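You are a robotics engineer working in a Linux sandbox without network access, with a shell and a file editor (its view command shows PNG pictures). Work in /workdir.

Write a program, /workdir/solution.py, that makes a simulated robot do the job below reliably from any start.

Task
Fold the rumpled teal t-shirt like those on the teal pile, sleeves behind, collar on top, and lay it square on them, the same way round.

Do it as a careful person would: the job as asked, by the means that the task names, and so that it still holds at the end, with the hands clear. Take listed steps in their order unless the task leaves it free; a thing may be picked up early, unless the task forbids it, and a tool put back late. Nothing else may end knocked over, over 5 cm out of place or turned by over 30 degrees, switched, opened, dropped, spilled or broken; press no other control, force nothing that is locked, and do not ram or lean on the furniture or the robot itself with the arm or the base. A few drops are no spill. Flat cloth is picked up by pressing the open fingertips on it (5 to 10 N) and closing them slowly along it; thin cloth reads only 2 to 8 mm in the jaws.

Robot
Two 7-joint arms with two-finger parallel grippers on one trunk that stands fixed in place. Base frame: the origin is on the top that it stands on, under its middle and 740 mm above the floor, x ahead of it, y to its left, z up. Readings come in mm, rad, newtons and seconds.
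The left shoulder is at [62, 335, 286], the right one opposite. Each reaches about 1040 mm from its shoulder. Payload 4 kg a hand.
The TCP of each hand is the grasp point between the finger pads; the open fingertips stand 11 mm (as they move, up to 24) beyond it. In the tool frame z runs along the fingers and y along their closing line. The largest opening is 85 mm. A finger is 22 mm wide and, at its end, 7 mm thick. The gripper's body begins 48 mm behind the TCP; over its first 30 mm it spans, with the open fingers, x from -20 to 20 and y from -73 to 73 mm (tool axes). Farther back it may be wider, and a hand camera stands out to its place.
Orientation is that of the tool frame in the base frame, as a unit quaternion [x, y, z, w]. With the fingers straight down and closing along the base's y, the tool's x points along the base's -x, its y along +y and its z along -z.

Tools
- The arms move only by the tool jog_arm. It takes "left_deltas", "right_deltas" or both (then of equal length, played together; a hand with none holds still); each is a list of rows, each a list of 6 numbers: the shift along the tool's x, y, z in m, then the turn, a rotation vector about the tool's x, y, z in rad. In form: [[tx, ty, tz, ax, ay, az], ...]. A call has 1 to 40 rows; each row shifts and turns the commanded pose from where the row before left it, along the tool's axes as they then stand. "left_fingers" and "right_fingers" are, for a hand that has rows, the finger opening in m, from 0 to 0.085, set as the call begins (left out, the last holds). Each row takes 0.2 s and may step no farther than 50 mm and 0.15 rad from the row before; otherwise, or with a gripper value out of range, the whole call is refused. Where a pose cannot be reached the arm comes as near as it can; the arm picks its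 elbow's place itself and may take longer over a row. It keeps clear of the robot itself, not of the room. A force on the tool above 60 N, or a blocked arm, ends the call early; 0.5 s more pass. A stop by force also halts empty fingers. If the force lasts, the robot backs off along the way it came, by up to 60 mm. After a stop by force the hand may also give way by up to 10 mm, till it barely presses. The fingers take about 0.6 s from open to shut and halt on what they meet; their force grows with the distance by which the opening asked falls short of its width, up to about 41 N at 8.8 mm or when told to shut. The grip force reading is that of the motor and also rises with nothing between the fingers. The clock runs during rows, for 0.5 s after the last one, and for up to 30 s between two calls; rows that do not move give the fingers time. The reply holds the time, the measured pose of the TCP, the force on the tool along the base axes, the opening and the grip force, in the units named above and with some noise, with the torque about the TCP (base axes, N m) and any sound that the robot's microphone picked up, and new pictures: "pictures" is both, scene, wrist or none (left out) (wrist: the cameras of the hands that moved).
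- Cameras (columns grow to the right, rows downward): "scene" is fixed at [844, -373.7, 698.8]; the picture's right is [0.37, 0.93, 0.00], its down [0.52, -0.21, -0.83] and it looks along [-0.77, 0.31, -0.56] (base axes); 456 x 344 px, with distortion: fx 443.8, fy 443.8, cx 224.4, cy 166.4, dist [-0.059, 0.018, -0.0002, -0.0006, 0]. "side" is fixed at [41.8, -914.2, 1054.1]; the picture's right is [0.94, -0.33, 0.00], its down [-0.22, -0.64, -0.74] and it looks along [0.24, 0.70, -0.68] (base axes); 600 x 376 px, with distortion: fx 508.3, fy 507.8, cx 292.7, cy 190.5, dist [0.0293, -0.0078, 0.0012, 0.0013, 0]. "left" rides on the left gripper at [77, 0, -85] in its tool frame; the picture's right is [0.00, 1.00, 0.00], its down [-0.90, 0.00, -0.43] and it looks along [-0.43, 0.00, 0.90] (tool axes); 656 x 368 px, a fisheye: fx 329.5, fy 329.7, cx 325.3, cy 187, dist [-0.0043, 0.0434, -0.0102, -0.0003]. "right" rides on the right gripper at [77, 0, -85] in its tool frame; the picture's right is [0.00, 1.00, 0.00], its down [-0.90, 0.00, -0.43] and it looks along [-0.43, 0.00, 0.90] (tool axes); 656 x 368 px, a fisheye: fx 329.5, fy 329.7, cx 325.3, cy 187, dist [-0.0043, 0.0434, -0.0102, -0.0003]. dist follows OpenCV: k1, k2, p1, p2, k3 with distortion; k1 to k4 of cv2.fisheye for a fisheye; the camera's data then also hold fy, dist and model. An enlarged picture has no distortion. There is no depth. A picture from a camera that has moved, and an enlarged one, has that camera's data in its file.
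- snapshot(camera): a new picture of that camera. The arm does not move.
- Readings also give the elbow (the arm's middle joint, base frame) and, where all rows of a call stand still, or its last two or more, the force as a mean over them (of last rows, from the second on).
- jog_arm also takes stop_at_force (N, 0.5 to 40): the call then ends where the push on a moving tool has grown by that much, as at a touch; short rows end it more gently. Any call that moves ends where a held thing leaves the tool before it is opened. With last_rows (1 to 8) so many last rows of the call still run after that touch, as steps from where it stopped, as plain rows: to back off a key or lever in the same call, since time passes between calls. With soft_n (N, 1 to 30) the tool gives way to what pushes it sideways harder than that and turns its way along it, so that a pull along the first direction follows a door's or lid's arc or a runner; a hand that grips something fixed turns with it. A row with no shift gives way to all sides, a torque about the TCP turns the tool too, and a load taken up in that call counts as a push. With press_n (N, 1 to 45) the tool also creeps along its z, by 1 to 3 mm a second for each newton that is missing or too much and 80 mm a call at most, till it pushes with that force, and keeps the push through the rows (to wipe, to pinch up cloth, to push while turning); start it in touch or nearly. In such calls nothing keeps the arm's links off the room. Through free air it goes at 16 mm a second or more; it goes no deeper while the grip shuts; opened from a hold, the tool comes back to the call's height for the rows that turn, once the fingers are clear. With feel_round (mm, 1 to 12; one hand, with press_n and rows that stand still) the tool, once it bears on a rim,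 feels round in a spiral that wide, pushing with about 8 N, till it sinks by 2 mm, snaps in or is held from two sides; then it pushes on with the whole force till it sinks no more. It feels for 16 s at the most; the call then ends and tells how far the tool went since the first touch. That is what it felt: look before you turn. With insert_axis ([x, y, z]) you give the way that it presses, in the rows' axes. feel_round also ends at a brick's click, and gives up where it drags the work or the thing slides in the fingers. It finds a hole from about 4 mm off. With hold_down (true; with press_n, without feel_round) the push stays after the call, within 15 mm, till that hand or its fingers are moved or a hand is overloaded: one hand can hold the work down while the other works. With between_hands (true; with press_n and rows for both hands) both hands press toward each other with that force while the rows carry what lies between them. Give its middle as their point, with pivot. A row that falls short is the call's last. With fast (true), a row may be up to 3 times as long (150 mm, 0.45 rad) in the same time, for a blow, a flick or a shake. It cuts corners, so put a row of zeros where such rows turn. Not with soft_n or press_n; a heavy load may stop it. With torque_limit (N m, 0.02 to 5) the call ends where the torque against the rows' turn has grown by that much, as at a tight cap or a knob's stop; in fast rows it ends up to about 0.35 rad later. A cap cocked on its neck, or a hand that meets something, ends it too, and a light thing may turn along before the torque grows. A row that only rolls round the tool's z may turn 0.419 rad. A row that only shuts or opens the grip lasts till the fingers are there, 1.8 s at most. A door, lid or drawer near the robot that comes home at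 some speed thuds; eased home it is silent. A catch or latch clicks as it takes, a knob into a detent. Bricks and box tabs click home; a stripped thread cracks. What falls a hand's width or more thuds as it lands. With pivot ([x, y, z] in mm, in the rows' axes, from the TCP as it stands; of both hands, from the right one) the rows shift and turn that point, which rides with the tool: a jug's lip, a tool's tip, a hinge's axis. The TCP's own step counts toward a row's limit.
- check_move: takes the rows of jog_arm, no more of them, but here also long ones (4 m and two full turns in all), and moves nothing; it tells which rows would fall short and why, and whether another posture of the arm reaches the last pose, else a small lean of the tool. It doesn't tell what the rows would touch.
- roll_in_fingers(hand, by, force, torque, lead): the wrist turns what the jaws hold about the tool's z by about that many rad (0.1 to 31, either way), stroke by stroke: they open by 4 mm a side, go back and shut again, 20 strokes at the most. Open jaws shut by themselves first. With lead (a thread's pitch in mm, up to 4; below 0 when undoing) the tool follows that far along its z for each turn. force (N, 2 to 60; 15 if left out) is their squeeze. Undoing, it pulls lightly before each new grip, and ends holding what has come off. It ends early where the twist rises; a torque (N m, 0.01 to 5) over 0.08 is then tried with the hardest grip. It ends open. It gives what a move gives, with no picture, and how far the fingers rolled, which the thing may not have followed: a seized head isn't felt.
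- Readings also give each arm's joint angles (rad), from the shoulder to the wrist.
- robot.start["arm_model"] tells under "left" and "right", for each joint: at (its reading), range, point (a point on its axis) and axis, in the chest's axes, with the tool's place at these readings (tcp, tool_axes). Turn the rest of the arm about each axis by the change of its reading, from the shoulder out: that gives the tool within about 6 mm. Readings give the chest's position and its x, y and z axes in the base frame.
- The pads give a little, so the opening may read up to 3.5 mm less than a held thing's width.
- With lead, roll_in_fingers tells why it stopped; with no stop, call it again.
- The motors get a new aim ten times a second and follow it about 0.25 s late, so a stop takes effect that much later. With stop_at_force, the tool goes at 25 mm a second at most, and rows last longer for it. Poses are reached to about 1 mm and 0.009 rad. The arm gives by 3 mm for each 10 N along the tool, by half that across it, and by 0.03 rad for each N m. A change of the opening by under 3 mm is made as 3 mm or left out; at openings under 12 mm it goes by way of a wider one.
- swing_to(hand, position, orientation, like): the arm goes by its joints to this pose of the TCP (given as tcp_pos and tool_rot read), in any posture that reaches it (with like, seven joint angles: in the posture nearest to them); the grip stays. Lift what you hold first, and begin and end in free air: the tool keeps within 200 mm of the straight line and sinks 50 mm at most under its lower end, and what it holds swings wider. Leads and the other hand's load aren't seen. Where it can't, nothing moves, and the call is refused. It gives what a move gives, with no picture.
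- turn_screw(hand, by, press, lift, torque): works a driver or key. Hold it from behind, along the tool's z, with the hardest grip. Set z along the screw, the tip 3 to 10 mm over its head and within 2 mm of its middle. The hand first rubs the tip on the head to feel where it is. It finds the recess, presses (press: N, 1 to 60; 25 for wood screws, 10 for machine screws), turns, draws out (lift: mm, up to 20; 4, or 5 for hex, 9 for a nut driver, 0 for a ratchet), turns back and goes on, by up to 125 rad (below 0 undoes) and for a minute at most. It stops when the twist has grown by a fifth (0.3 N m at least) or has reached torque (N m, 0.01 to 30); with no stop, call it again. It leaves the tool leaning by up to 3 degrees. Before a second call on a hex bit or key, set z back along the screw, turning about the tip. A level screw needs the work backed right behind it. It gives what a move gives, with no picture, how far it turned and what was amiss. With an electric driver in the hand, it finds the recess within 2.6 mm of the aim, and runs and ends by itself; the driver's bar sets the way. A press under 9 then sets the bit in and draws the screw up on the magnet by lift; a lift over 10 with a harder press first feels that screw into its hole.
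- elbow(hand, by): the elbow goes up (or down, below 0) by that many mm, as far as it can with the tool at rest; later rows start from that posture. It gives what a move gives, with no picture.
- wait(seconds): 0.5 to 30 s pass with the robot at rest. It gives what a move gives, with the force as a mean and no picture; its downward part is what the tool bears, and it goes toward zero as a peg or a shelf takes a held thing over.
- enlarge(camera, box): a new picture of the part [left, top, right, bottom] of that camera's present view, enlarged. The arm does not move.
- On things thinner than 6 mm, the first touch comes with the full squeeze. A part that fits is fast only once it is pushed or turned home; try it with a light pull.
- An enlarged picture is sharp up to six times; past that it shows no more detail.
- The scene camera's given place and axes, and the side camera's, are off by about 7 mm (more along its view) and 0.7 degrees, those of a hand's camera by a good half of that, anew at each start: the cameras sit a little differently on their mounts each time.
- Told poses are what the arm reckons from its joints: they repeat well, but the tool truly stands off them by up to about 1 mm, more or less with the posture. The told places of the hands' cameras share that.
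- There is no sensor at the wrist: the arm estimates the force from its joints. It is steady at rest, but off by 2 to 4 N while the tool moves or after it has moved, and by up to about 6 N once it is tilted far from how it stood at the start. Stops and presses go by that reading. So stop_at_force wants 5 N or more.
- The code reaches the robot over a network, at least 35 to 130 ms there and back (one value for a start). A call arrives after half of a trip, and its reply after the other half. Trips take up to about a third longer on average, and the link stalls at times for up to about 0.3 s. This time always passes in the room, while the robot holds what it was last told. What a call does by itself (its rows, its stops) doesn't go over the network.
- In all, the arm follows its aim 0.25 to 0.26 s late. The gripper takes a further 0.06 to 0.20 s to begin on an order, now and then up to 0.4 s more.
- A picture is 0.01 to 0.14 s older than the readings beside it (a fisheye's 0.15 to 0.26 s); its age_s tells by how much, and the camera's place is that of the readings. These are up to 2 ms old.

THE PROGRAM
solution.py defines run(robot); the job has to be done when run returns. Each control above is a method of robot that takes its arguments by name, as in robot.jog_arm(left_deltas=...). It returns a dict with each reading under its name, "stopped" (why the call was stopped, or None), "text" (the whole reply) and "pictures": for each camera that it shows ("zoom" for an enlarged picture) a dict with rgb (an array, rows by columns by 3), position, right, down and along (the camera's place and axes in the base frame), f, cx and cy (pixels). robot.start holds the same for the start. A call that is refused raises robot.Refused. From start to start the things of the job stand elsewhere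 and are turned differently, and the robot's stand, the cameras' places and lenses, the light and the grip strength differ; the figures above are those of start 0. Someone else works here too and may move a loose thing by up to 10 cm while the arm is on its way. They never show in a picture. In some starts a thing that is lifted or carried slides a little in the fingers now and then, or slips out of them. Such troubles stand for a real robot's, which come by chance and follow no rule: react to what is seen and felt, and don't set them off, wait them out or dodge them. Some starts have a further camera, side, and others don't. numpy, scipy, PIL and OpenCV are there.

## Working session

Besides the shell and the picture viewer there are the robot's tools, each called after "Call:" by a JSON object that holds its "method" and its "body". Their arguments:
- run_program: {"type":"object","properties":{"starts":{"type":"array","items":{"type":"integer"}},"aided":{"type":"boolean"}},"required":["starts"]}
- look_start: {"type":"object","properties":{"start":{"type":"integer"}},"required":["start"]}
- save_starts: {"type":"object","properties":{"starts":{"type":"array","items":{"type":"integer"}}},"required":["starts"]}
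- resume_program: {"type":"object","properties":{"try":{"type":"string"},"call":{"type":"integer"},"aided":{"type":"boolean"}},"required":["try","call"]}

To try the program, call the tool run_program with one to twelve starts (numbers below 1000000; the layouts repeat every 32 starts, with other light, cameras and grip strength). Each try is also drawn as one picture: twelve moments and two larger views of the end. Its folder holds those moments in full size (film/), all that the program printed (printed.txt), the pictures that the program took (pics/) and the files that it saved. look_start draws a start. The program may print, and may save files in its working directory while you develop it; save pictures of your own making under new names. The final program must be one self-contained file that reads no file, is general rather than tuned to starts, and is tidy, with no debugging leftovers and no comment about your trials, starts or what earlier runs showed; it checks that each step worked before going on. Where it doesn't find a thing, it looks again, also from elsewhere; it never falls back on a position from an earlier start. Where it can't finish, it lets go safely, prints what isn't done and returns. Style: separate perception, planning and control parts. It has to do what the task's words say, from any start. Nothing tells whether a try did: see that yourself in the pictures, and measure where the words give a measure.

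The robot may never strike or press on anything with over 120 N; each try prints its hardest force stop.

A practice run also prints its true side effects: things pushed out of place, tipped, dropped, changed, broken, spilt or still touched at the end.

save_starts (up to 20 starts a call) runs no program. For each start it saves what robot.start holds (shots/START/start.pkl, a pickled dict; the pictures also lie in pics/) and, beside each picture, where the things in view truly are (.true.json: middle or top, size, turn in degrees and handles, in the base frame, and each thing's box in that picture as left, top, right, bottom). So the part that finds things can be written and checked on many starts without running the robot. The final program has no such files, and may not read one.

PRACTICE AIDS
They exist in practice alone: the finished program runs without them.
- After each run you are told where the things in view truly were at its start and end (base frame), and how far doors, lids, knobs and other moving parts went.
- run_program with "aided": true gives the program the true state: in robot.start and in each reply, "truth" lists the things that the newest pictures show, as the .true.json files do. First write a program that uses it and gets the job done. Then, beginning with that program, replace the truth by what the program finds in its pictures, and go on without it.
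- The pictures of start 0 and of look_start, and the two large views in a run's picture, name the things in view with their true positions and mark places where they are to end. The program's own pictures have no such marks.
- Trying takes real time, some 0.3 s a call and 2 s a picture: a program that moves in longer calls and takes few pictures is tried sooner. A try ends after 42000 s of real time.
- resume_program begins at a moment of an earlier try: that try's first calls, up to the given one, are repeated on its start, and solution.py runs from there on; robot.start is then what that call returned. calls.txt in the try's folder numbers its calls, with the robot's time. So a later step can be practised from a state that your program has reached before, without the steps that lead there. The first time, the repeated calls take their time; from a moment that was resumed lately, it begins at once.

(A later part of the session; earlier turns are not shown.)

```bash
cd /workdir; ls; cat mk.sh; wc -l src/*; cat src/a_base.py src/d_control.py
```

```text
data.py
fake.py
geo.py
kin.py
last.sh
lk.py
mk.sh
mont.py
old
pics
runs
sh.py
shots
solution.py
src
start0
tv.py
v
#!/bin/bash
cd /workdir; cat src/a_base.py src/b_perc.py src/c_plan.py src/d_control.py "$@" src/z_debug.py > solution.py; python3 -c "import solution"; date
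   37 src/a_base.py
  248 src/b_perc.py
   44 src/c_plan.py
  197 src/d_control.py
   12 src/e1.py
   51 src/e2.py
   12 src/e3.py
   21 src/e_common.py
  289 src/e_job.py
   89 src/lib0.py
   40 src/z_debug.py
 1040 total
import itertools

import cv2
import numpy as np
from scipy import ndimage, optimize
from scipy.spatial.transform import Rotation as Rot

HANDS = ("left", "right")
OTHER = {"left": "right", "right": "left"}
SIDE = {"left": 1.0, "right": -1.0}


def unit(v):
    v = np.asarray(v, float)
    return v / max(np.linalg.norm(v), 1e-9)


def perp(v):
    return np.array([-v[1], v[0]], float)


def heading(v):
    return float(np.degrees(np.arctan2(v[1], v[0])))


def towards(degrees):
    return np.array([np.cos(np.radians(degrees)), np.sin(np.radians(degrees))])


def wrap(degrees, period=360.0):
    return (degrees + period / 2) % period - period / 2


class Setback(Exception):
    """A step did not give the result that the next one needs."""


# ------------------------------------------------------------------ control

FINGERS_DOWN = Rot.from_quat([1, 0, 0, 0])
UPPER_ARM, FOREARM, WRIST_TO_TCP = 421.0, 314.0, 310.0
HAND_BALLS = np.array([[0, 0, 0, 22], [0, 36, -50, 26], [0, -36, -50, 26], [0, 0, -110, 46], [0, 0, -180, 48],
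                       [0, 0, -250, 48], [0, 0, -310, 55], [77, 0, -85, 28], [60, 0, -160, 45], [-45, 0, -100, 25]])


def pose(xy, z, yaw, lean=(0.0, 0.0)):
    """A hand pose: TCP, heading of the camera's side, and lean of the fingers (degrees)."""
    return np.array([xy[0], xy[1], z, yaw, lean[0], lean[1]], float)


def rotation(p):
    lean = Rot.from_rotvec([p[5], -p[4], 0.0], degrees=True)
    return lean * Rot.from_euler("z", p[3], degrees=True) * FINGERS_DOWN


def tip_length(opening):
    """How far the fingertips stand beyond the TCP."""
    return 24.0 - 57.0 * (1.0 - np.sqrt(1.0 - (opening / 114.0 - 0.105) ** 2))


def fingertip_pose(spot, floor, yaw, pitch=0.0, opening=0.0):
    """The pose that sets the fingertips at the spot, pitched toward the camera's side."""
    side, angle, tip = towards(yaw), np.radians(pitch), tip_length(opening)
    height = floor + tip * np.cos(angle) + 10.0 * abs(np.sin(angle))
    return pose(np.asarray(spot)[:2] - side * (tip - 8.0) * np.sin(angle), height, yaw, side * pitch)


def tip_pose(xy, z, yaw, lean=(0.0, 0.0)):
    """The pose that puts the tips of the shut fingers at that place."""
    p = pose(xy, z, yaw, lean)
    p[:3] -= rotation(p).apply([0, 0, tip_length(0.0)])
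    return p


def tip_of(p):
    return p[:3] + rotation(p).apply([0, 0, tip_length(0.0)])


def raised(p, by):
    return p + np.array([0, 0, by, 0, 0, 0.0])


def shifted(p, xy, z=0.0):
    return p + np.array([xy[0], xy[1], z, 0, 0, 0.0])


class Arms:
    """Moves both hands through poses given in the base frame."""

    def __init__(self, robot):
        self.robot = robot
        self.state = dict(robot.start)
        chest = np.array(robot.start["chest position"])
        self.shoulder = {h: chest + robot.start["arm_model"][h]["point"][1] for h in HANDS}
        self.aim = {h: self.measured(h) for h in HANDS}

    def bearing(self, hand, xy):
        return heading(np.asarray(xy)[:2] - self.shoulder[hand][:2])

    def measured(self, hand):
        position = np.array(self.state[hand + "_tcp_pos"], float)
        turn = Rot.from_quat(self.state[hand + "_tool_rot"])
        along = turn.apply([0, 0, 1])
        lean = unit(along[:2]) * np.degrees(np.arccos(np.clip(-along[2], -1, 1)))
        upright = Rot.from_rotvec([lean[1], -lean[0], 0.0], degrees=True).inv() * turn
        bearing = self.bearing(hand, position - WRIST_TO_TCP * along)
        yaw = bearing + wrap(heading(upright.apply([1, 0, 0])) - bearing)
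        return pose(position, position[2], yaw, lean)

    def width(self, hand):
        return self.state[hand + "_grip_width"]

    def force(self, hand):
        return np.array(self.state[hand + "_ft_force"], float)

    def strain(self, hand, p):
        """By how many degrees the pose lies outside the arm's comfortable range."""
        along = rotation(p).apply([0, 0, 1])
        wrist = p[:3] - WRIST_TO_TCP * along - self.shoulder[hand]
        span = np.linalg.norm(wrist)
        reach = np.clip(span, 262.0, 727.0)
        drop = np.arccos((FOREARM ** 2 + reach ** 2 - UPPER_ARM ** 2) / (2 * FOREARM * reach))
        slope = np.arcsin(wrist[2] / span) - drop
        forearm = np.append(unit(wrist[:2]) * np.cos(slope), np.sin(slope))
        bend = np.degrees(np.arccos(np.clip(forearm @ along, -1, 1)))
        return max(bend - 106.0, 0.0) + abs(span - reach) / 3

    def reachable(self, hand, p):
        """The pose with the least extra lean that keeps the arm off its joint limits."""
        out = np.r_[0, 0, 0, 0, towards(self.bearing(hand, p))]
        options = [p + out * extra for extra in sorted(range(-40, 92, 2), key=abs)]
        return min(options, key=lambda q: self.strain(hand, q))

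    def intrusion(self, p):
        """How deep the hand would reach into the trunk or the arms' feet."""
        centres = p[:3] + rotation(p).apply(HAND_BALLS[:, :3])
        columns = [((0.0, 0.0), 58.0, 130.0), ((-20.0, 0.0), 35.0, 900.0)]
        columns += [(self.shoulder[h][:2], 58.0, 400.0) for h in HANDS]
        deepest = 0.0
        for middle, radius, top in columns:
            aside = np.linalg.norm(centres[:, :2] - middle, axis=1) - radius
            gap = np.where(centres[:, 2] > top, np.hypot(np.maximum(aside, 0), centres[:, 2] - top), aside)
            deepest = max(deepest, (HAND_BALLS[:, 3] - gap).max())
        return deepest

    def placed(self, hand, xy, z, yaw, lean=(0.0, 0.0)):
        """A pose with the fingertips at that place, leaning as much more as reach and room demand."""
        options = []
        for back in range(0, 41, 2):
            p = self.reachable(hand, tip_pose(xy, z, yaw, np.subtract(lean, (back, 0))))
            options.append(tip_pose(xy, z, yaw, p[4:]))
            if self.intrusion(options[-1]) == 0:
                break
        return min(options, key=self.intrusion)

    def stance(self, hand, spot, closing, opening, prefer=None, floor=0.0, swivel=90):
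        """A pose with both fingertips on the floor round the spot, closing about along that line."""
        prefer = self.aim[hand][3] if prefer is None else prefer
        best, lowest = None, np.inf
        for twist, lean, flip in itertools.product(range(-swivel, swivel + 1, 15), range(-48, 49, 6), (90, -90)):
            cost = 0.6 * abs(twist) + 0.5 * abs(lean)
            if cost >= lowest:
                continue
            p = fingertip_pose(spot, floor, heading(closing) + twist + flip, lean, opening)
            bearing = self.bearing(hand, p[:3] - rotation(p).apply([0, 0, WRIST_TO_TCP]))
            p[3] = bearing + wrap(p[3] - bearing)
            cost += 8 * self.strain(hand, p) + 4 * self.intrusion(p) + 0.05 * abs(p[3] - prefer)
            cost += 3 * max(abs(p[3] - bearing) - 140, 0)
            if cost < lowest:
                best, lowest = p, cost
        return best

    def move(self, *stops, step=48.0, fingers=None, settle=0, **options):
        """Goes through the stops, each a dict of poses by hand, all hands in step."""
        hands = [h for h in HANDS if any(h in stop for stop in stops) or h in (fingers or {})]
        turn = 0.3 if options.get("fast") else 0.135
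        paths = {h: [self.aim[h]] for h in hands}
        for stop in stops:
            legs = {h: (paths[h][-1], self.reachable(h, stop[h]) if h in stop else paths[h][-1]) for h in hands}
            rows = 1
            for a, b in legs.values():
                angle = np.radians(np.linalg.norm((b - a)[3:])) * 1.05
                rows = max(rows, int(np.ceil(max(np.linalg.norm((b - a)[:3]) / step, angle / turn))))
            while any(self._widest_turn(a, b, rows) > turn * 1.08 for a, b in legs.values()):
                rows += 1
            for h, (a, b) in legs.items():
                paths[h] += list(np.linspace(a, b, rows + 1)[1:])
        return self._play({h: path[1:] + path[-1:] * settle for h, path in paths.items()}, fingers or {}, options)

    @staticmethod
    def _widest_turn(a, b, rows):
        turns = [rotation(p) for p in np.linspace(a, b, rows + 1)]
        return max((p.inv() * q).magnitude() for p, q in zip(turns, turns[1:]))

    def _play(self, paths, fingers, options):
        total = len(next(iter(paths.values())))
        if DRY: paths = {h: [raised(p, max(0, 135 - p[2]) * (p[1] < 350 and p[0] > 110)) for p in path] for h, path in paths.items()}; options = {k: v for k, v in options.items() if k == 'fast'}  #D
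        for first in range(0, total, 40):
            call = dict(options)
            for hand, path in paths.items():
                rows = []
                for p in path[first:first + 40]:
                    back = rotation(self.aim[hand]).inv()
                    shift = back.apply(p[:3] - self.aim[hand][:3]) / 1000.0
                    rows.append(np.r_[shift, (back * rotation(p)).as_rotvec()].tolist())
                    self.aim[hand] = p
                call[hand + "_deltas"] = rows
                if hand in fingers:
                    call[hand + "_fingers"] = fingers[hand] / 1000.0
            self.state.update(self.robot.jog_arm(**call))
            arrived = not self.state["stopped"]
            for hand in paths:
                now = self.measured(hand)
                off = np.linalg.norm(now[:3] - self.aim[hand][:3])
                askew = (rotation(now).inv() * rotation(self.aim[hand])).magnitude()
                short = f"{hand} hand out of reach" in self.state["text"] or off > 8.0 or askew > 0.06
                if short or self.state["stopped"] or "press_n" in options:
                    self.aim[hand] = now
                arrived = arrived and ("press_n" in options or off < 15.0)
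            if not arrived:
                return False
        return True

    def set_fingers(self, openings, **options):
        return self.move(fingers=openings, settle=1, **options)

    def swing(self, hand, p):
        """Takes the arm to the pose in its plain elbow-up posture."""
        p = self.reachable(hand, p)
        self.state.update(self.robot.swing_to(hand=hand, position=p[:3].tolist(), like=[0, 0, 0, 1.5, 0, 1.4, 0],
                                              orientation=rotation(p).as_quat().tolist()))
        self.aim[hand] = self.measured(hand)
```

```bash
cd /workdir; cat src/e_job.py src/c_plan.py src/z_debug.py
```

```text
# ---------------------------------------------------------------------- job

QUICK = dict(fast=True, step=90.0)
EMPTY_JAWS = 0.9


class Job:
    def __init__(self, robot):
        self.robot, self.arms = robot, Arms(robot)
        self.mount = {h: np.zeros(6) for h in HANDS}
        self.edge = self.pile = None

    # ---- looking

    def picture(self, hand):
        return remounted(self.robot.snapshot(camera=hand)["pictures"][hand], self.mount[hand])

    def pictures_from(self, poses):
        self.arms.move(poses, fingers={h: 85 for h in poses}, settle=2, **QUICK)
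        return [self.picture(h) for h in poses]

    @staticmethod
    def lookout(hand, y=150.0):
        return pose((245, SIDE[hand] * y), 550, 0, (17, 0))

    def survey(self):
        for hand in sorted(HANDS, key=lambda h: -SIDE[h] * self.arms.aim[h][1]):
            self.arms.swing(hand, pose((400, SIDE[hand] * 330), 450, 0, (20, 0)))
        rounds = [{"left": pose((230, 600), 480, 0, (15, 0)), "right": pose((330, -150), 300, 120)},
                  {"left": pose((280, 560), 330, 100, (0, 10)), "right": pose((300, -130), 450, -80, (0, -10))},
                  {"left": pose((330, 250), 300, -120), "right": pose((330, -250), 280, 0)},
                  {h: self.lookout(h) for h in HANDS}]
        views = [view for poses in rounds for view in zip(poses, self.pictures_from(poses))]
        self.edge = find_table_edge([picture for _, picture in views[-2:]])
        self.mount = calibrate(views, self.edge)
        pictures = [remounted(picture, self.mount[hand]) for hand, picture in views]
        self.edge = find_table_edge(pictures[-2:])
        self.pile = find_pile(pictures[0])
        log('pile', self.pile)  #D
        log('edge', self.edge, 'mount', {h: (m * [1, 1, 1, 1000, 1000, 1000]).round(1).tolist() for h, m in self.mount.items()})  #D

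    def look(self):
        pictures = self.pictures_from({h: self.lookout(h) for h in HANDS})
        return [p for p in find_patches(pictures) if p.centre[1] < 400][0]

    # ---- handling cloth

    def pinch(self, grasps, opening, prefer=None, swivel=90):
        self.pinch_at({h: self.arms.stance(h, spot, closing, opening, (prefer or {}).get(h), swivel=swivel)
                       for h, (spot, closing) in grasps.items()}, opening)

    def pinch_at(self, down, opening, force=7.0):
        arms, jaws = self.arms, {h: opening for h in down}
        log('pinch', down)  #D
        arms.move({h: raised(p, 90) for h, p in down.items()}, fingers=jaws, **QUICK)
        arms.move({h: raised(p, 20) for h, p in down.items()}, {h: raised(p, 5) for h, p in down.items()})
        arms.move(fingers=jaws, settle=3, press_n=force)
        arms.set_fingers({h: 0 for h in down}, press_n=force)

    def check_hold(self, hands):
        if DRY: return  #D
        if any(self.arms.width(h) < EMPTY_JAWS for h in hands):
            raise Setback("the cloth is not in the fingers")

    def let_go(self, hands, opening=45.0):
        self.arms.set_fingers({h: opening for h in hands})
        self.arms.move({h: raised(self.arms.aim[h], 110) for h in hands})

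    @staticmethod
    def abreast(middle, z, span, turn=0.0, yaw=(0.0, 0.0), lean=(0.0, 0.0)):
        """Both hands level, a span apart on a line turned from y."""
        return {h: pose(np.asarray(middle) + SIDE[h] * span / 2 * perp(towards(turn)), z, turn + own, lean)
                for h, own in zip(HANDS, yaw)}

    # ---- spreading

    def draw_out(self, shirt):
        """Hangs the shirt from one tip and lays it in a line, so that its farthest end trails."""
        arms, hand = self.arms, "right"
        self.pinch({hand: tip_grasp(shirt, loosest_end(shirt))}, 45)
        self.check_hold([hand])
        arms.move({hand: raised(arms.aim[hand], 120), "left": self.lookout("left", 560)},
                  {hand: pose((300, 100), 500, 60)}, {hand: pose((300, 290), 640, 60)}, fast=True, step=70, settle=2)
        self.check_hold([hand])
        arms.move({hand: pose((300, 260), 540, 60)}, {hand: pose((300, -270), 45, 30)}, fast=True, step=60)
        self.let_go([hand])

    def stretch_out(self, shirt, ends, y=0.0):
        """Lifts the shirt by two tips, draws them apart and lays it down toward the robot."""
        arms = self.arms
        grasps = [tip_grasp(shirt, end, 0) for end in ends]
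        self.pinch(by_hand([edge_grasp(end, -perp(closing), 22, 32) for end, closing in grasps]), 32)
        self.check_hold(HANDS)
        span = max(np.linalg.norm((arms.aim["left"] - arms.aim["right"])[:2]) - 10, 200.0)
        yaw = (-30, 30)
        arms.move({h: raised(arms.aim[h], 80) for h in HANDS}, self.abreast((380, 0), 440, span, yaw=yaw), settle=1, fast=True, step=70)
        self.check_hold(HANDS)
        arms.move(self.abreast((380, 0), 440, 570, yaw=yaw), stop_at_force=6.0)
        span = np.linalg.norm((arms.aim["left"] - arms.aim["right"])[:2]) - 20
        log('span', span + 20)  #D
        self.check_hold(HANDS)
        arms.move(self.abreast((self.edge - 50, y), 400, span, yaw=yaw), self.abreast((200, y), 130, span, yaw=yaw),
                  self.abreast((170, y), 50, span - 30, yaw=yaw))
        self.let_go(HANDS)
        return span + 20

    def peek(self):  #D
        self.robot.snapshot(camera="scene")  #D

    def lay_by_hem(self, shirt, corners, face_up):
        arms = self.arms
        along = unit(corners[1] - corners[0])
        grasps = [edge_grasp(edge_point(shirt, c + way * 14 * along + 50 * perp(along), -perp(along)), -perp(along), 21, 32) for c, way in zip(corners, (1, -1))]
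        grasps = dict(zip(HANDS, grasps[::-1] if face_up else grasps))
        turning = unit(grasps["left"][0] - grasps["right"][0])[1] < -0.4
        if turning:
            grasps = by_hand(grasps.values())
        line = grasps["left"][0] - grasps["right"][0]
        span, turn = np.linalg.norm(line) + 14, wrap(heading(line) - 90)
        yaw = [-90, 90]
        self.pinch(grasps, 32, prefer={h: turn - SIDE[h] * 90 for h in HANDS}, swivel=30)
        self.check_hold(HANDS)
        middle = (grasps["left"][0] + grasps["right"][0]) / 2
        log('hem span', span, 'turn', turn)  #D
        arms.move({h: raised(arms.aim[h], 40) for h in HANDS},
                  *[self.abreast(middle + t * ((400, 0) - middle), 100 + 420 * t, span, turn * (1 - t), yaw) for t in (0.25, 0.5, 0.75, 1)], settle=1)
        self.check_hold(HANDS)
        if turning:
            arms.move(*[self.abreast((380, -100 * t), 500, span, -90 * t, yaw) for t in (0.25, 0.5, 0.75, 1)],
                      self.abreast((self.edge - 180, 120), 100, span, -90, yaw), self.abreast((self.edge - 180, 150), 30, span, -90, yaw))
            self.let_go(HANDS, 36)
        else:
            down = {h: tip_pose((88, SIDE[h] * span / 2), 16, -SIDE[h] * 90, (-30, 0)) for h in HANDS}
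            arms.move(self.abreast((self.edge + 60, 0), 500, span, yaw=yaw), self.abreast((self.edge + 50, 0), 290, span, yaw=yaw),
                      self.abreast((self.edge - 130, 0), 200, span, yaw=yaw), self.abreast((180, 0), 90, span, yaw=yaw, lean=(-15, 0)), down)
            self.check_hold(HANDS)
            arms.set_fingers({h: 28 for h in HANDS})
            arms.move({h: shifted(down[h], (-35, 0), 0) for h in HANDS}, {h: shifted(down[h], (-20, 0), 100) for h in HANDS})
        return turning

    def spread(self):
        last = None
        for _ in range(6):
            shirt = self.look()
            layout = fit_pattern(shirt, self.edge)
            expected = {"turned": (self.edge - 180, 160), "laid": (60, 0), "stretched": (self.edge - 60, 0), "restretched": (330, 60)}.get(last)
            hem = expected and find_hem(shirt, expected)
            log('STATE', last, 'area', shirt.area, 'misfit %.1f %.1f' % (layout.misfit, layout.worst), layout.origin, round(layout.angle), round(layout.width), round(layout.length), 'hem', hem, 'print', len(shirt.print_points) * 4)  #D
            try:
                if last == "laid" and layout.misfit < 6 and not shirt.shows_print():
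                    return shirt, layout
                if hem is not None and last is not None:
                    turning = self.lay_by_hem(shirt, hem, last == "stretched" or shirt.shows_print())
                    last = "turned" if turning else "laid"
                elif last == "drawn":
                    self.stretch_out(shirt, [farthest(shirt, (0, way)) for way in (1, -1)])
                    last = "stretched"
                elif last == "stretched":
                    trailing = farthest(shirt, (1, 0))
                    end = max((farthest(shirt, (-0.5, way)) for way in (1, -1)), key=lambda e: np.linalg.norm(e - trailing))
                    self.stretch_out(shirt, [trailing, end], 90 * np.sign(end[1] - trailing[1]))
                    last = "restretched"
                else:
                    self.draw_out(shirt)
                    last = "drawn"
            except Setback as setback:
                log('SETBACK', setback)  #D
                self.let_go(HANDS)
                last = None

    # ---- folding

    def fold_side(self, hand, shirt, layout):
        arms, s, opening = self.arms, SIDE[hand], 32
        across = s * layout.across
        along = layout.local(shirt.outline)[:, 1]
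        upper = shirt.outline[(along > 300) & (shirt.outline[:, 0] < self.edge - 15)]
        tip = upper[(upper @ across).argmax()]
        edges = {hand: edge_point(shirt, tip - 6 * layout.along - 30 * across, across), OTHER[hand]: edge_point(shirt, layout.place(s * 100, 30), across)}
        arms.move({hand: pose((400, s * 250), 300, 0), OTHER[hand]: pose((200, -s * 40), 300, 0)}, **QUICK)
        self.pinch({h: edge_grasp(edge, across, 24, opening) for h, edge in edges.items()}, opening, prefer={h: 0 for h in HANDS}, swivel=15)
        tilt = (0, 12)[VARIANT % 2]
        paths = {}
        for h, edge in edges.items():
            start, held = arms.aim[h], edge - 24 * across
            radius = (held - layout.place(s * 103, 0)) @ across
            end = arms.placed(h, held - (2 * radius - 8) * across, 16, start[3], tilt * across)
            paths[h] = [raised(start + (end - start) * (1 - np.cos(a)) / 2, 0.7 * radius * np.sin(a)) for a in np.radians(np.arange(20, 181, 20))]
        arms.move(*[dict(zip(paths, stop)) for stop in zip(*paths.values())])
        arms.set_fingers({h: 28 for h in HANDS})
        away = {h: shifted(path[-1], -25 * across, 2) for h, path in paths.items()}
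        arms.move(away, {h: raised(p, 100) for h, p in away.items()})
        arms.move({hand: pose((400, s * 200), 300, 0), OTHER[hand]: pose((200, -s * 60), 300, 0)}, **QUICK)

    def fold_half(self, shirt, layout):
        arms, opening = self.arms, 36
        along, across = layout.along, layout.across
        if VARIANT // 2 % 2:
            sides = {h: edge_point(shirt, layout.place(0, 18), SIDE[h] * across) for h in HANDS}
            grasps = {h: edge_grasp(sides[h], SIDE[h] * across, 28, opening) for h in HANDS}
        else:
            grasps = {h: corner_grasp(shirt, layout.place(SIDE[h] * 105, 0), unit(SIDE[h] * across - along), 34, opening) for h in HANDS}
        arms.move({h: pose((200, SIDE[h] * 110), 250, SIDE[h] * 10) for h in HANDS}, **QUICK)
        self.pinch(grasps, opening, prefer={h: 0 for h in HANDS}, swivel=15)
        span = np.linalg.norm(grasps["left"][0] - grasps["right"][0]) - 12
        start = (grasps["left"][0] + grasps["right"][0]) / 2
        first = {h: arms.aim[h][3] for h in HANDS}

        def stop(middle, z, turned, lean, angle=layout.angle):
            return {h: arms.placed(h, middle + SIDE[h] * span / 2 * perp(towards(angle)), z, first[h] + turned * (angle + SIDE[h] * 90 - first[h]), (lean, 0)) for h in HANDS}

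        arms.move(stop(start + 10 * along, 60, 0, 0), stop(start + 30 * along, 215, 0, 0), stop(start + 150 * along, 215, 0.7, 0), settle=1)
        pictures = [self.picture(h) for h in HANDS]
        self.peek()  #D
        neck = np.array(self.robot.truth['neck'][:2]) if not DRY else np.array([450., 0])  #D
        goal = neck - 22 * along
        arms.move(stop(goal - 90 * along, 150, 1, -20), stop(goal - 20 * along, 70, 1, -35), stop(goal, 24, 1, -40))
        self.peek()  #D
        arms.set_fingers({h: 28 for h in HANDS})
        away = {h: shifted(arms.aim[h], 35 * along, 0) for h in HANDS}
        arms.move(away, {h: raised(p, 100) for h, p in away.items()})

    def transfer(self, shirt):
        arms, opening = self.arms, 40
        centre, angle, size = shirt.box()
        out, across = towards(angle), perp(towards(angle))
        bite = (28, 36)[VARIANT % 2]
        corner = VARIANT // 4 % 3 == 1
        offsets = {"left": 88, "right": -88} if corner else {"left": 72, "right": -76}
        spots = {h: edge_grasp(edge_point(shirt, centre + offsets[h] * across, out), out, bite, opening)[0] for h in HANDS}
        down = {h: fingertip_pose(spots[h], 0, angle + 90, pitch, opening) for h, pitch in zip(HANDS, (0, 50))}
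        if corner:
            spot, _ = corner_grasp(shirt, centre + size[0] / 2 * out - size[1] / 2 * across, unit(out - across), bite + 8, opening)
            down["right"] = fingertip_pose(spot, 0, angle + 45, 0, opening)
        self.pinch_at(down, opening)
        (px, py), _, _ = self.pile

        def stop(x, y, z, flip=0.0):
            return {"left": arms.placed("left", (x, y + offsets["left"] + 3), z, 90, (40 * flip, 0)),
                    "right": arms.placed("right", (x, y + offsets["right"] - 3), z, 90 + 50 * flip, (0, 50))}

        x, y = (spots["left"] + spots["right"]) / 2
        arms.move({h: shifted(arms.aim[h], (-10, 0), 50) for h in HANDS}, stop(x - 50, y, 180), stop(px + 130, y, 300), settle=1)
        self.peek()  #D
        arms.move(*[stop(px + 130, y + t * (py - y), 300) for t in (0.5, 0.75, 0.9, 1)], step=35, settle=2)
        self.peek()  #D
        arms.move(stop(px + 130, py, 268), *[stop(px + 130 - 214 * t, py, 268 - 182 * t + 25 * np.sin(np.pi * t), t) for t in (0.2, 0.4, 0.6, 0.8, 1)], step=30)
        self.peek()  #D
        arms.set_fingers({h: 26 for h in HANDS})
        away = stop(px - 120, py, 88, 1)
        arms.move(away, {h: raised(p, 50) for h, p in away.items()})
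        arms.move({"left": raised(away["left"], 150), "right": arms.placed("right", (px, py - 150), 250, 90, (0, 50))})
        self.pictures_from({"left": pose((px - 30, py), 380, 0, (15, 0)), "right": pose((px + 30, py - 260), 150, 90, (0, 60))})


def fold_all(job, shirt, layout):
    job.fold_side("left", shirt, layout)
    shirt = job.look(); new = fit_pattern(shirt, job.edge, [1], [0]); log('LAYOUT', new.origin, new.angle, new.width, new.length, new.misfit)
    job.fold_side("right", shirt, layout)
    shirt = job.look(); log('STRIP', shirt.box())
    centre, angle, size = shirt.box()
    job.fold_half(shirt, Layout(centre - size[0] / 2 * towards(angle), angle))
    shirt = job.look(); log('BOX', shirt.box())
    job.transfer(shirt)


def dry(job):
    def poly(*pts):
        m = np.zeros(MAP_POINTS.shape[:2], np.uint8); pts = np.array(pts + tuple((x, -y) for x, y in pts[::-1]))
        cv2.fillPoly(m, [np.int32((pts - MAP_ORIGIN)[:, ::-1] / CELL)], 1); return Patch(m > 0, m < 0)
    job.look(); job.draw_out(poly((200, 50), (300, 50))); job.look()
    sh = poly((290, 240), (320, 240)); job.stretch_out(sh, [np.array([305, 240.]), np.array([305, -240.])]); job.look()
    sh = poly((150, 174), (450, 174)); job.lay_by_hem(sh, find_hem(sh, (450, 0)), True); job.look()
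    sh = poly((60, 174), (337, 174), (330, 210), (425, 260), (490, 160), (496, 60)); lay = fit_pattern(sh, job.edge)
    for h in HANDS:
        job.fold_side(h, sh, lay); job.look()
    job.fold_half(poly((55, 107), (496, 107)), Layout((55, 0), 0)); job.look()
    job.transfer(poly((220, 107), (460, 107)))


DRY = True
def run(robot):
    global VARIANT; VARIANT = which(robot)  #D
    job = Job(robot)
    job.survey()
    if DRY: return dry(job)
    found = job.spread()
    if found:
        fold_all(job, *found)
# ----------------------------------------------------------------- planning

def tip_grasp(patch, end, inset=16.0):
    """Where to pinch the tip of cloth at `end`, and along which line to close."""
    behind = patch.points[np.linalg.norm(patch.points - end, axis=1) < 45].mean(0)
    out = unit(end - behind)
    return end - inset * out, perp(out)


def farthest(patch, direction):
    reach = patch.points @ unit(direction)
    ends = patch.points[reach > reach.max() - 3.0]
    return ends[np.linalg.norm(ends - np.median(ends, axis=0), axis=1).argmin()]


def loosest_end(patch):
    """The tip that stands out of a heap the most: far from its middle, with little cloth round it."""
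    def standing_out(end):
        around = (np.linalg.norm(patch.points - end, axis=1) < 50).sum() * CELL ** 2
        return np.linalg.norm(end - patch.centre) - around / 25

    return max(patch.outline[::2], key=standing_out)


def by_hand(grasps):
    """Gives the grasp farther to the left to the left hand."""
    return dict(zip(HANDS, sorted(grasps, key=lambda grasp: -grasp[0][1])))


def edge_point(patch, inside, out):
    """Where a line from a point inside the cloth leaves it."""
    line = np.asarray(inside) + np.outer(np.arange(0.0, 300.0), out)
    return line[np.argmax(patch.depth(line) < 0)]


def edge_grasp(edge, out, bite, opening):
    """A pinch across an edge, with the inner pad that far inside it."""
    return edge + (opening / 2 - bite) * out, out


def corner_grasp(patch, corner, out, bite, opening):
    near = patch.outline[np.linalg.norm(patch.outline - corner, axis=1) < 40]
    reach = near @ out
    return edge_grasp(near[reach > reach.max() - 2.5].mean(0) + out, out, bite, opening)
STARTS = {0:(474,-412),1:(470,-531),2:(356,-117),3:(367,-278),4:(453,-301),5:(482,-361),6:(498,-439),7:(431,-159),8:(461,-289),9:(438,-140),10:(404,-484),11:(445,-312)}
def which(robot):
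    p = np.array(robot.start['right_tcp_pos'][:2]); return min(STARTS, key=lambda k: np.linalg.norm(p - STARTS[k]))


# ---- development wrapper
import time as _time, pickle as _pickle
_T0 = _time.time()
np.set_printoptions(precision=1, suppress=True, linewidth=200)
def log(*a):
    with open('log.txt', 'a') as f: f.write('[%4.0f] ' % (_time.time() - _T0) + ' '.join(str(x) for x in a) + '\n')
class _Spy:
    def __init__(s, r):
        s._r = r; s.start = r.start; s.Refused = r.Refused; s.n = 0; s.truth = None; s._truth(r.start)
        if 'arm_model' not in s.start or 'left_tcp_pos' not in s.start:
            s.start = dict(s.wait(seconds=0.5)); s.start['arm_model'] = {h: {'point': [0, [62.5, SIDE[h] * 334.8, 0]]} for h in HANDS}
    def _truth(s, rep):
        for t in rep.get('truth') or []:
            if t['name'] == 'teal t-shirt':
                s.truth = t; I = lambda v: np.array(v).astype(int).tolist()
                log('      TRUE', I(t['own_corners']), 'neck', I(t['neck']), 'open', t['lies_open'], 'top', t['top_z'], {k: v for k, v in t.items() if k not in ('name', 'centre', 'corners', 'own_corners', 'neck', 'lies_open', 'top_z')} or '')
    def __getattr__(s, name):
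        f = getattr(s._r, name)
        def call(**kw):
            rep = f(**kw); s.n += 1
            I = lambda v: np.round(v).astype(int).tolist()
            hs = [h for h in HANDS if h + '_tcp_pos' in rep and (h + '_deltas' in kw or name != 'jog_arm')]
            if hs: log(f'  #{s.n} {name} t={rep["time_s"]:.1f}', *[f"| {h[0]} {I(rep[h+'_tcp_pos'])} F{I(rep[h+'_ft_force'])} w{rep[h+'_grip_width']} q{I(np.degrees(rep[h+'_joint angles']))} e{I(rep[h+'_elbow'])}".replace(', ', ',') for h in hs], rep['stopped'] or '')
            for l in rep['text'].split('\n'):
                if hs and not l.startswith(('time_s', 'left_', 'right_', 'chest', 'left joints', 'right joints')): log('      NOTE', l)
            if rep.get('pictures'):
                _pickle.dump(dict(pictures=rep['pictures'], truth=rep.get('truth')), open('c%03d.pkl' % s.n, 'wb')); 
                if not (name == 'snapshot' and s.lastname == 'snapshot'): s._truth(rep)
            s.lastname = name
            return rep
        return call
    lastname = ''
_run = run
def run(robot):
    _run(_Spy(robot))
```

```bash
cd /workdir; cat src/b_perc.py; cat fake.py; cat /tmp/t3.py
```

```text
# --------------------------------------------------------------- perception

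CELL = 2.0
MAP_X, MAP_Y = np.arange(-160.0, 660.0, CELL), np.arange(-660.0, 1060.0, CELL)
MAP_ORIGIN = np.array([MAP_X[0], MAP_Y[0]])
MAP_POINTS = np.stack(np.meshgrid(MAP_X, MAP_Y, indexing="ij"), -1)

# Half of the t-shirt's pattern: (across from the middle, along from the hem), in mm.
HEM_WIDTH, SHIRT_LENGTH = 348.0, 482.0
PATTERN_EDGES = ([(0, 0), (174, 0), (174, 260)], [(158, 434), (70, 473), (56, 482), (0, 471)])


def project(picture, points):
    """Pixel places of base-frame points in a hand camera's picture."""
    offset = np.asarray(points, float) - picture["position"]
    x, y, z = (offset @ picture[axis] for axis in ("right", "down", "along"))
    radius = np.hypot(x, y) + 1e-9
    angle = np.minimum(np.arctan2(radius, z), 1.5)
    scale = angle * np.polyval([*picture["dist"][::-1], 1.0], angle ** 2) / radius
    return np.stack([picture["cx"] + picture["f"] * x * scale, picture["cy"] + picture["fy"] * y * scale], -1)


def camera_axes(picture):
    return np.array([picture["right"], picture["down"], picture["along"]])


def remounted(picture, error):
    """The picture with its camera shifted and turned in the camera's own axes."""
    axes = camera_axes(picture)
    right, down, along = Rot.from_rotvec(error[3:]).as_matrix().T @ axes
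    return dict(picture, position=picture["position"] + error[:3] @ axes, right=right, down=down, along=along)


def finger_mask(shape):
    """Where the wide-open fingers hide the view of a hand's camera."""
    mask = np.zeros(shape[:2], np.uint8)
    finger = np.array([[0.225, 0.62], [0.325, 0.62], [0.345, 0.78], [0.29, 1.0], [0.0, 1.0], [0.02, 0.85], [0.13, 0.8]])
    for corners in (finger, finger * [-1, 1] + [0.98, 0]):
        cv2.fillPoly(mask, [np.int32(corners * [shape[1], shape[0]])], 1)
    return mask


def top_view(picture, height, points=MAP_POINTS):
    """The picture laid out on a level plane at that height, and where it is valid."""
    pixels = project(picture, np.dstack([points, np.full(points.shape[:2], height)])).astype(np.float32)
    rgb = cv2.remap(picture["rgb"], pixels, None, cv2.INTER_LINEAR)
    seen = cv2.remap(1 - finger_mask(picture["rgb"].shape), pixels, None, cv2.INTER_NEAREST)
    return rgb, seen > 0


def grain(rgb):
    """The fine texture of a top view, free of the light's level."""
    level = np.log(rgb.astype(np.float32).sum(-1) + 30.0)
    return cv2.GaussianBlur(level, (0, 0), 1.2) - cv2.GaussianBlur(level, (0, 0), 5.0)


def grain_matches(first, second, half=18, search=14):
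    """Pairs of map places at which two textures show the same patch of bare table."""
    pairs, margin = [], half + search
    for i in range(margin, first.shape[0] - margin, 24):
        for j in range(margin, first.shape[1] - margin, 24):
            patch, twin = (g[i - half:i + half + 1, j - half:j + half + 1] for g in (first, second))
            if not (0.004 < np.abs(patch).max() < 0.07 and 0.004 < np.abs(twin).max() < 0.07):
                continue
            window = np.clip(second[i - margin:i + margin + 1, j - margin:j + margin + 1], -0.07, 0.07)
            score = cv2.matchTemplate(window, patch, cv2.TM_CCOEFF_NORMED)
            a, b = np.unravel_index(score.argmax(), score.shape)
            if score[a, b] > 0.55 and 0 < a < 2 * search and 0 < b < 2 * search:
                fine = [(s[2] - s[0]) / (4 * s[1] - 2 * s[0] - 2 * s[2] + 1e-9)
                        for s in (score[a - 1:a + 2, b], score[a, b - 1:b + 2])]
                pairs.append((MAP_POINTS[i, j], MAP_POINTS[i, j] + CELL * (np.array([a, b]) - search + fine)))
    return np.array(pairs).reshape(-1, 2, 2)


def calibrate(views, table_edge):
    """Mounting errors of the hand cameras that make all views of the table top agree."""
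    textures = [grain(top_view(picture, 0.0)[0]) for _, picture in views]
    for texture in textures:
        texture[MAP_X > table_edge - 10] = 1.0
    sightings = []
    for a, b in itertools.combinations(range(len(views)), 2):
        pairs = grain_matches(textures[a], textures[b])
        if len(pairs):
            sightings.append([(n, (np.c_[spots, np.zeros(len(spots))] - views[n][1]["position"])
                               @ camera_axes(views[n][1]).T) for n, spots in ((a, pairs[:, 0]), (b, pairs[:, 1]))])
    usual = np.array([4.0, 4.0, 4.0, 0.007, 0.007, 0.007])

    def errors(x):
        return dict(zip(HANDS, x.reshape(2, 6) * usual))

    def misfit(x):
        cameras = [remounted(picture, errors(x)[hand]) for hand, picture in views]

        def landing(n, rays):
            rays, origin = rays @ camera_axes(cameras[n]), cameras[n]["position"]
            return origin[:2] - rays[:, :2] * origin[2] / rays[:, 2:]

        return np.concatenate([x] + [(landing(*one) - landing(*two)).ravel() for one, two in sightings])

    return errors(optimize.least_squares(misfit, np.zeros(12), loss="soft_l1").x)


def find_table_edge(pictures):
    """The x of the table's front edge: a drop in brightness that runs across the whole view."""
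    edges = []
    for picture in pictures:
        rgb, seen = top_view(picture, 0.0)
        drop = -ndimage.gaussian_filter(np.log(rgb[..., 0] + 10.0), 2.5, order=(1, 0))
        drop[~ndimage.binary_erosion(seen, iterations=8)] = 0.0
        profile = np.percentile(drop[:, np.abs(MAP_Y) < 380], 40, axis=1)
        if profile.max() > 0.01:
            edges.append(MAP_X[profile.argmax()])
    return float(np.mean(edges)) if edges else None


def tealness(rgb):
    """About 0.5 on the cloth and below 0 on the table, whatever the brightness."""
    r, g, b = np.moveaxis(rgb.astype(np.float32), -1, 0)
    cyan = np.minimum(g, 1.15 * b) - 3 * np.maximum(b - 1.35 * g, 0) - 3 * np.maximum(0.68 * g - b, 0)
    return (cyan - r) / (g + r + 20.0)


class Patch:
    """One connected piece of teal cloth as seen from above."""

    def __init__(self, mask, printed):
        self.mask = mask
        self.points = MAP_POINTS[mask]
        self.print_points = MAP_POINTS[mask & printed]
        self.area = len(self.points) * CELL ** 2
        self.centre = self.points.mean(0)
        contours, _ = cv2.findContours(mask.astype(np.uint8), cv2.RETR_EXTERNAL, cv2.CHAIN_APPROX_NONE)
        rough = max(contours, key=len)[:, 0, ::-1] * CELL + MAP_ORIGIN
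        rough = ndimage.gaussian_filter1d(rough, 1.0, axis=0, mode="wrap")
        if cv2.contourArea(np.float32(rough), oriented=True) < 0:
            rough = rough[::-1]
        run = np.r_[0, np.cumsum(np.linalg.norm(np.diff(rough, axis=0), axis=1))]
        self.outline = np.stack([np.interp(np.arange(0, run[-1], CELL), run, c) for c in rough.T], -1)
        inner, outer = ndimage.distance_transform_edt(mask), ndimage.distance_transform_edt(~mask)
        self._depth = CELL * np.where(mask, inner - 0.5, 0.5 - outer)

    def depth(self, points):
        """How far inside the outline the points lie; below 0 outside."""
        cells = (np.atleast_2d(points) - MAP_ORIGIN).T / CELL
        return ndimage.map_coordinates(self._depth, cells, order=1, mode="nearest")

    def shows_print(self):
        return len(self.print_points) * CELL ** 2 > 1200

    def box(self):
        """Centre, heading (within 45 degrees of x) and size of the smallest rectangle round it."""
        angle = wrap(cv2.minAreaRect(np.float32(self.outline))[2], 90.0)
        axes = np.array([towards(angle), perp(towards(angle))])
        local = self.outline @ axes.T
        return (local.min(0) + local.max(0)) / 2 @ axes, angle, np.ptp(local, axis=0) + CELL


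def find_patches(pictures, height=4.0):
    """All pieces of teal cloth in the pictures, the largest first."""
    teal, weight, bright = 0.0, 1e-6, 0.0
    for picture in pictures:
        rgb, seen = top_view(picture, height)
        offset = np.linalg.norm(MAP_POINTS - picture["position"][:2], axis=-1) / (picture["position"][2] - height)
        trust = seen * np.exp(-np.minimum(12.0 * offset ** 2, 9.0))
        teal, weight = teal + trust * tealness(rgb), weight + trust
        bright = bright + trust * rgb[..., 0] / (np.percentile(picture["rgb"][..., 0], 80) + 1.0)
    cloth = ndimage.binary_opening(teal / weight > 0.13)
    labels, count = ndimage.label(ndimage.binary_fill_holes(cloth))
    printed = ~cloth & (bright / weight > 0.55)
    sizes = np.bincount(labels.ravel())
    patches = [Patch(labels == n, printed) for n in range(1, count + 1) if sizes[n] * CELL ** 2 > 8000]
    return sorted(patches, key=lambda patch: -patch.area)


def find_tips(patch, reach=30.0):
    """Convex corners of the outline as (index, turn in degrees), the sharpest first."""
    line, k = patch.outline, int(reach / CELL)
    before, after = line - np.roll(line, k, 0), np.roll(line, -k, 0) - line
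    turn = wrap(np.degrees(np.arctan2(after[:, 1], after[:, 0]) - np.arctan2(before[:, 1], before[:, 0])))
    peaks = np.flatnonzero((turn == ndimage.maximum_filter1d(turn, 2 * k + 1, mode="wrap")) & (turn > 35))
    return sorted(((int(i), turn[i]) for i in peaks), key=lambda tip: -tip[1])


def find_hem(patch, near=None):
    """The hem's two corners, counter-clockwise: a straight edge of its width between square corners."""
    line, best, lowest = patch.outline, None, 1.0
    for (i, _), (j, _) in itertools.permutations(find_tips(patch), 2):
        edge = np.roll(line, -i, 0)[:(j - i) % len(line) + 1]
        width, along = np.linalg.norm(line[j] - line[i]), unit(line[j] - line[i])
        sides = [unit(line[(n + way * int(90 / CELL)) % len(line)] - line[n]) for n, way in ((i, -1), (j, 1))]
        slants = [wrap(heading(side) - heading(along) - 90.0) for side in sides]
        flaws = [max(width - HEM_WIDTH, (HEM_WIDTH - 20 - width) / 4, 0) / 20,
                 np.abs((edge - line[i]) @ perp(along)).max() / 40, slants[0] / 45, slants[1] / 45]
        flaw = np.linalg.norm(flaws)
        flaw = np.hypot(0.8 * flaw, np.linalg.norm((line[i] + line[j]) / 2 - near) / 250)
        if flaw < lowest:
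            best, lowest = (line[i], line[j]), flaw
    return best


class Layout:
    """The frame of a shirt that lies open: origin amid the hem, `along` toward the collar."""

    def __init__(self, origin, angle, width=HEM_WIDTH, length=SHIRT_LENGTH):
        self.origin, self.angle, self.width, self.length = np.asarray(origin, float), wrap(angle), width, length
        self.along = towards(angle)
        self.across = perp(self.along)
        self.misfit = self.worst = 0.0

    def place(self, across, along):
        return self.origin + np.multiply.outer(across, self.across) + np.multiply.outer(along, self.along)

    def local(self, points):
        return (points - self.origin) @ np.array([self.across, self.along]).T


def fit_pattern(patch, table_edge, folded=(), angles=range(0, 360, 30)):
    """Fits the hem, sides, shoulders and neck of the pattern to the outline, less the folded sides."""
    half = np.vstack([np.linspace(a, b, int(np.linalg.norm(np.subtract(a, b)) / 12) + 1, endpoint=False)
                      for edge in PATTERN_EDGES for a, b in zip(edge, edge[1:])])
    marks = np.vstack([half, half * [-1, 1]])
    for side in folded:
        marks = marks[side * marks[:, 0] < 85]

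    def layout(x):
        return Layout(x[:2] - 0.52 * SHIRT_LENGTH * towards(x[2]), x[2], HEM_WIDTH + x[3], SHIRT_LENGTH + x[4])

    def gaps(x):
        shape = layout(x)
        spots = shape.place(marks[:, 0] * shape.width / HEM_WIDTH, marks[:, 1] * shape.length / SHIRT_LENGTH)
        spots[:, 0] = np.minimum(spots[:, 0], table_edge + 16.0)
        return np.r_[patch.depth(spots) * np.where(np.abs(marks[:, 0]) > 170, 1.0, 0.4), 0.3 * x[3:]]

    limit = np.array([np.inf, np.inf, np.inf, 30.0, 45.0])
    fits = [optimize.least_squares(gaps, np.r_[patch.centre, angle, 0, 0], loss="soft_l1", f_scale=4.0,
                                   bounds=(-limit, limit), max_nfev=25) for angle in angles]
    best = min(fits, key=lambda fit: fit.cost)
    result = layout(best.x)
    result.misfit, result.worst = np.abs(best.fun[:-2]).mean(), np.percentile(np.abs(best.fun[:-2]), 96)
    return result




def find_pile(picture, height=58.0):
    """Centre, heading and size of the pile of folded shirts."""
    piles = [patch for patch in find_patches([picture], height) if patch.centre[1] > 400]
    return piles[0].box() if piles else None
"""Kinematic stand-in: checks that the rows are legal and reachable."""
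import numpy as np, pickle, solution as S
from scipy.spatial.transform import Rotation as Rot
from kin import Kin, d as START
class Fake:
    class Refused(Exception): pass
    def __init__(s):
        s.start=dict(START); s.st=dict(START); s.K={h:Kin(h) for h in S.HANDS}; s.q={h:np.array(START[h+'_joint angles']) for h in S.HANDS}; s.n=0; s.t=0
        s.st['stopped']=None; s.st['text']=''
    def put(s,h,p):
        b=np.radians(S.heading(p[:2]-[62,S.SIDE[h]*335]))
        best=min((s.K[h].ik(p[:3],S.rotation(p).as_matrix(),[sg*b,0.5,0,1.5,0,1.2,0],200) for sg in(1,-1)),key=lambda r:r[1]*100+abs(r[0][2])+abs(r[0][4]))
        s.q[h]=best[0]; s.st[h+'_tcp_pos']=p[:3].copy(); s.st[h+'_tool_rot']=S.rotation(p).as_quat(); s.start=dict(s.st)
    def snapshot(s,camera): return {'pictures':{camera:START['pictures'].get(camera)}}
    def links(s,h):
        a,B,P,_=s.K[h].fk(s.q[h],True)
        pts=[np.c_[np.linspace(P[1],P[3],8),np.full(8,46)],np.c_[np.linspace(P[3],P[5],7),np.full(7,44)],np.c_[a+S.HAND_BALLS[:,:3]@B.T,S.HAND_BALLS[:,3]]]
        return np.vstack(pts)
    def jog_arm(s,**k):
        s.n+=1; bad={}; gap=1e9; pole=1e9
        hs=[h for h in S.HANDS if h+'_deltas' in k]; m=3 if k.get('fast') else 1
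        rows=len(k[hs[0]+'_deltas']); s.t+=0.2*rows+0.6
        for i in range(rows):
            for h in hs:
                r=np.array(k[h+'_deltas'][i]); assert np.linalg.norm(r[:3])<=0.05*m and np.linalg.norm(r[3:])<=0.15*m,r
                R=Rot.from_quat(s.st[h+'_tool_rot']); p=s.st[h+'_tcp_pos']+R.apply(r[:3]*1000); R=R*Rot.from_rotvec(r[3:])
                s.st[h+'_tcp_pos']=p; s.st[h+'_tool_rot']=R.as_quat()
                s.q[h],e=s.K[h].ik(p,R.as_matrix(),s.q[h])
                if e>0.01: bad.setdefault(h,[]).append((i,p.round().tolist(),round(e,2)))
            A,B=s.links('left'),s.links('right')
            gap=min(gap,(np.linalg.norm(A[:,None,:3]-B[None,:,:3],axis=-1)-A[:,None,3]-B[None,:,3]).min())
            C=np.vstack([A,B]); pole=min(pole,(np.linalg.norm(C[:,:2]-[-20,0],axis=1)-35-C[:,3]).min())
        for h in hs:
            if h+'_fingers' in k: s.st[h+'_grip_width']=max(k[h+'_fingers']*1000,3)
        print(s.n,'rows',rows,*[f"{h[0]} {s.st[h+'_tcp_pos'].round()} q{np.degrees(s.q[h]).round().astype(int)}" for h in hs],'gap %.0f pole %.0f'%(gap,pole),{h:(len(b),b[0],b[-1]) for h,b in bad.items()} or '')
        return dict(s.st)
S.log=lambda *a:None
def job(v=0,pile=(245,720)):
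    f=Fake()
    for h in S.HANDS: f.put(h,S.Job.lookout(h))
    S.VARIANT=v; j=S.Job(f); j.edge=480.; j.pile=(np.array(pile,float),0,np.array([244,215.])); return j
import sys; sys.path.insert(0,'/workdir')
import fake, solution as S
j=fake.job(0); j.look=lambda:j.pictures_from({h: j.lookout(h) for h in S.HANDS}); S.dry(j)
```

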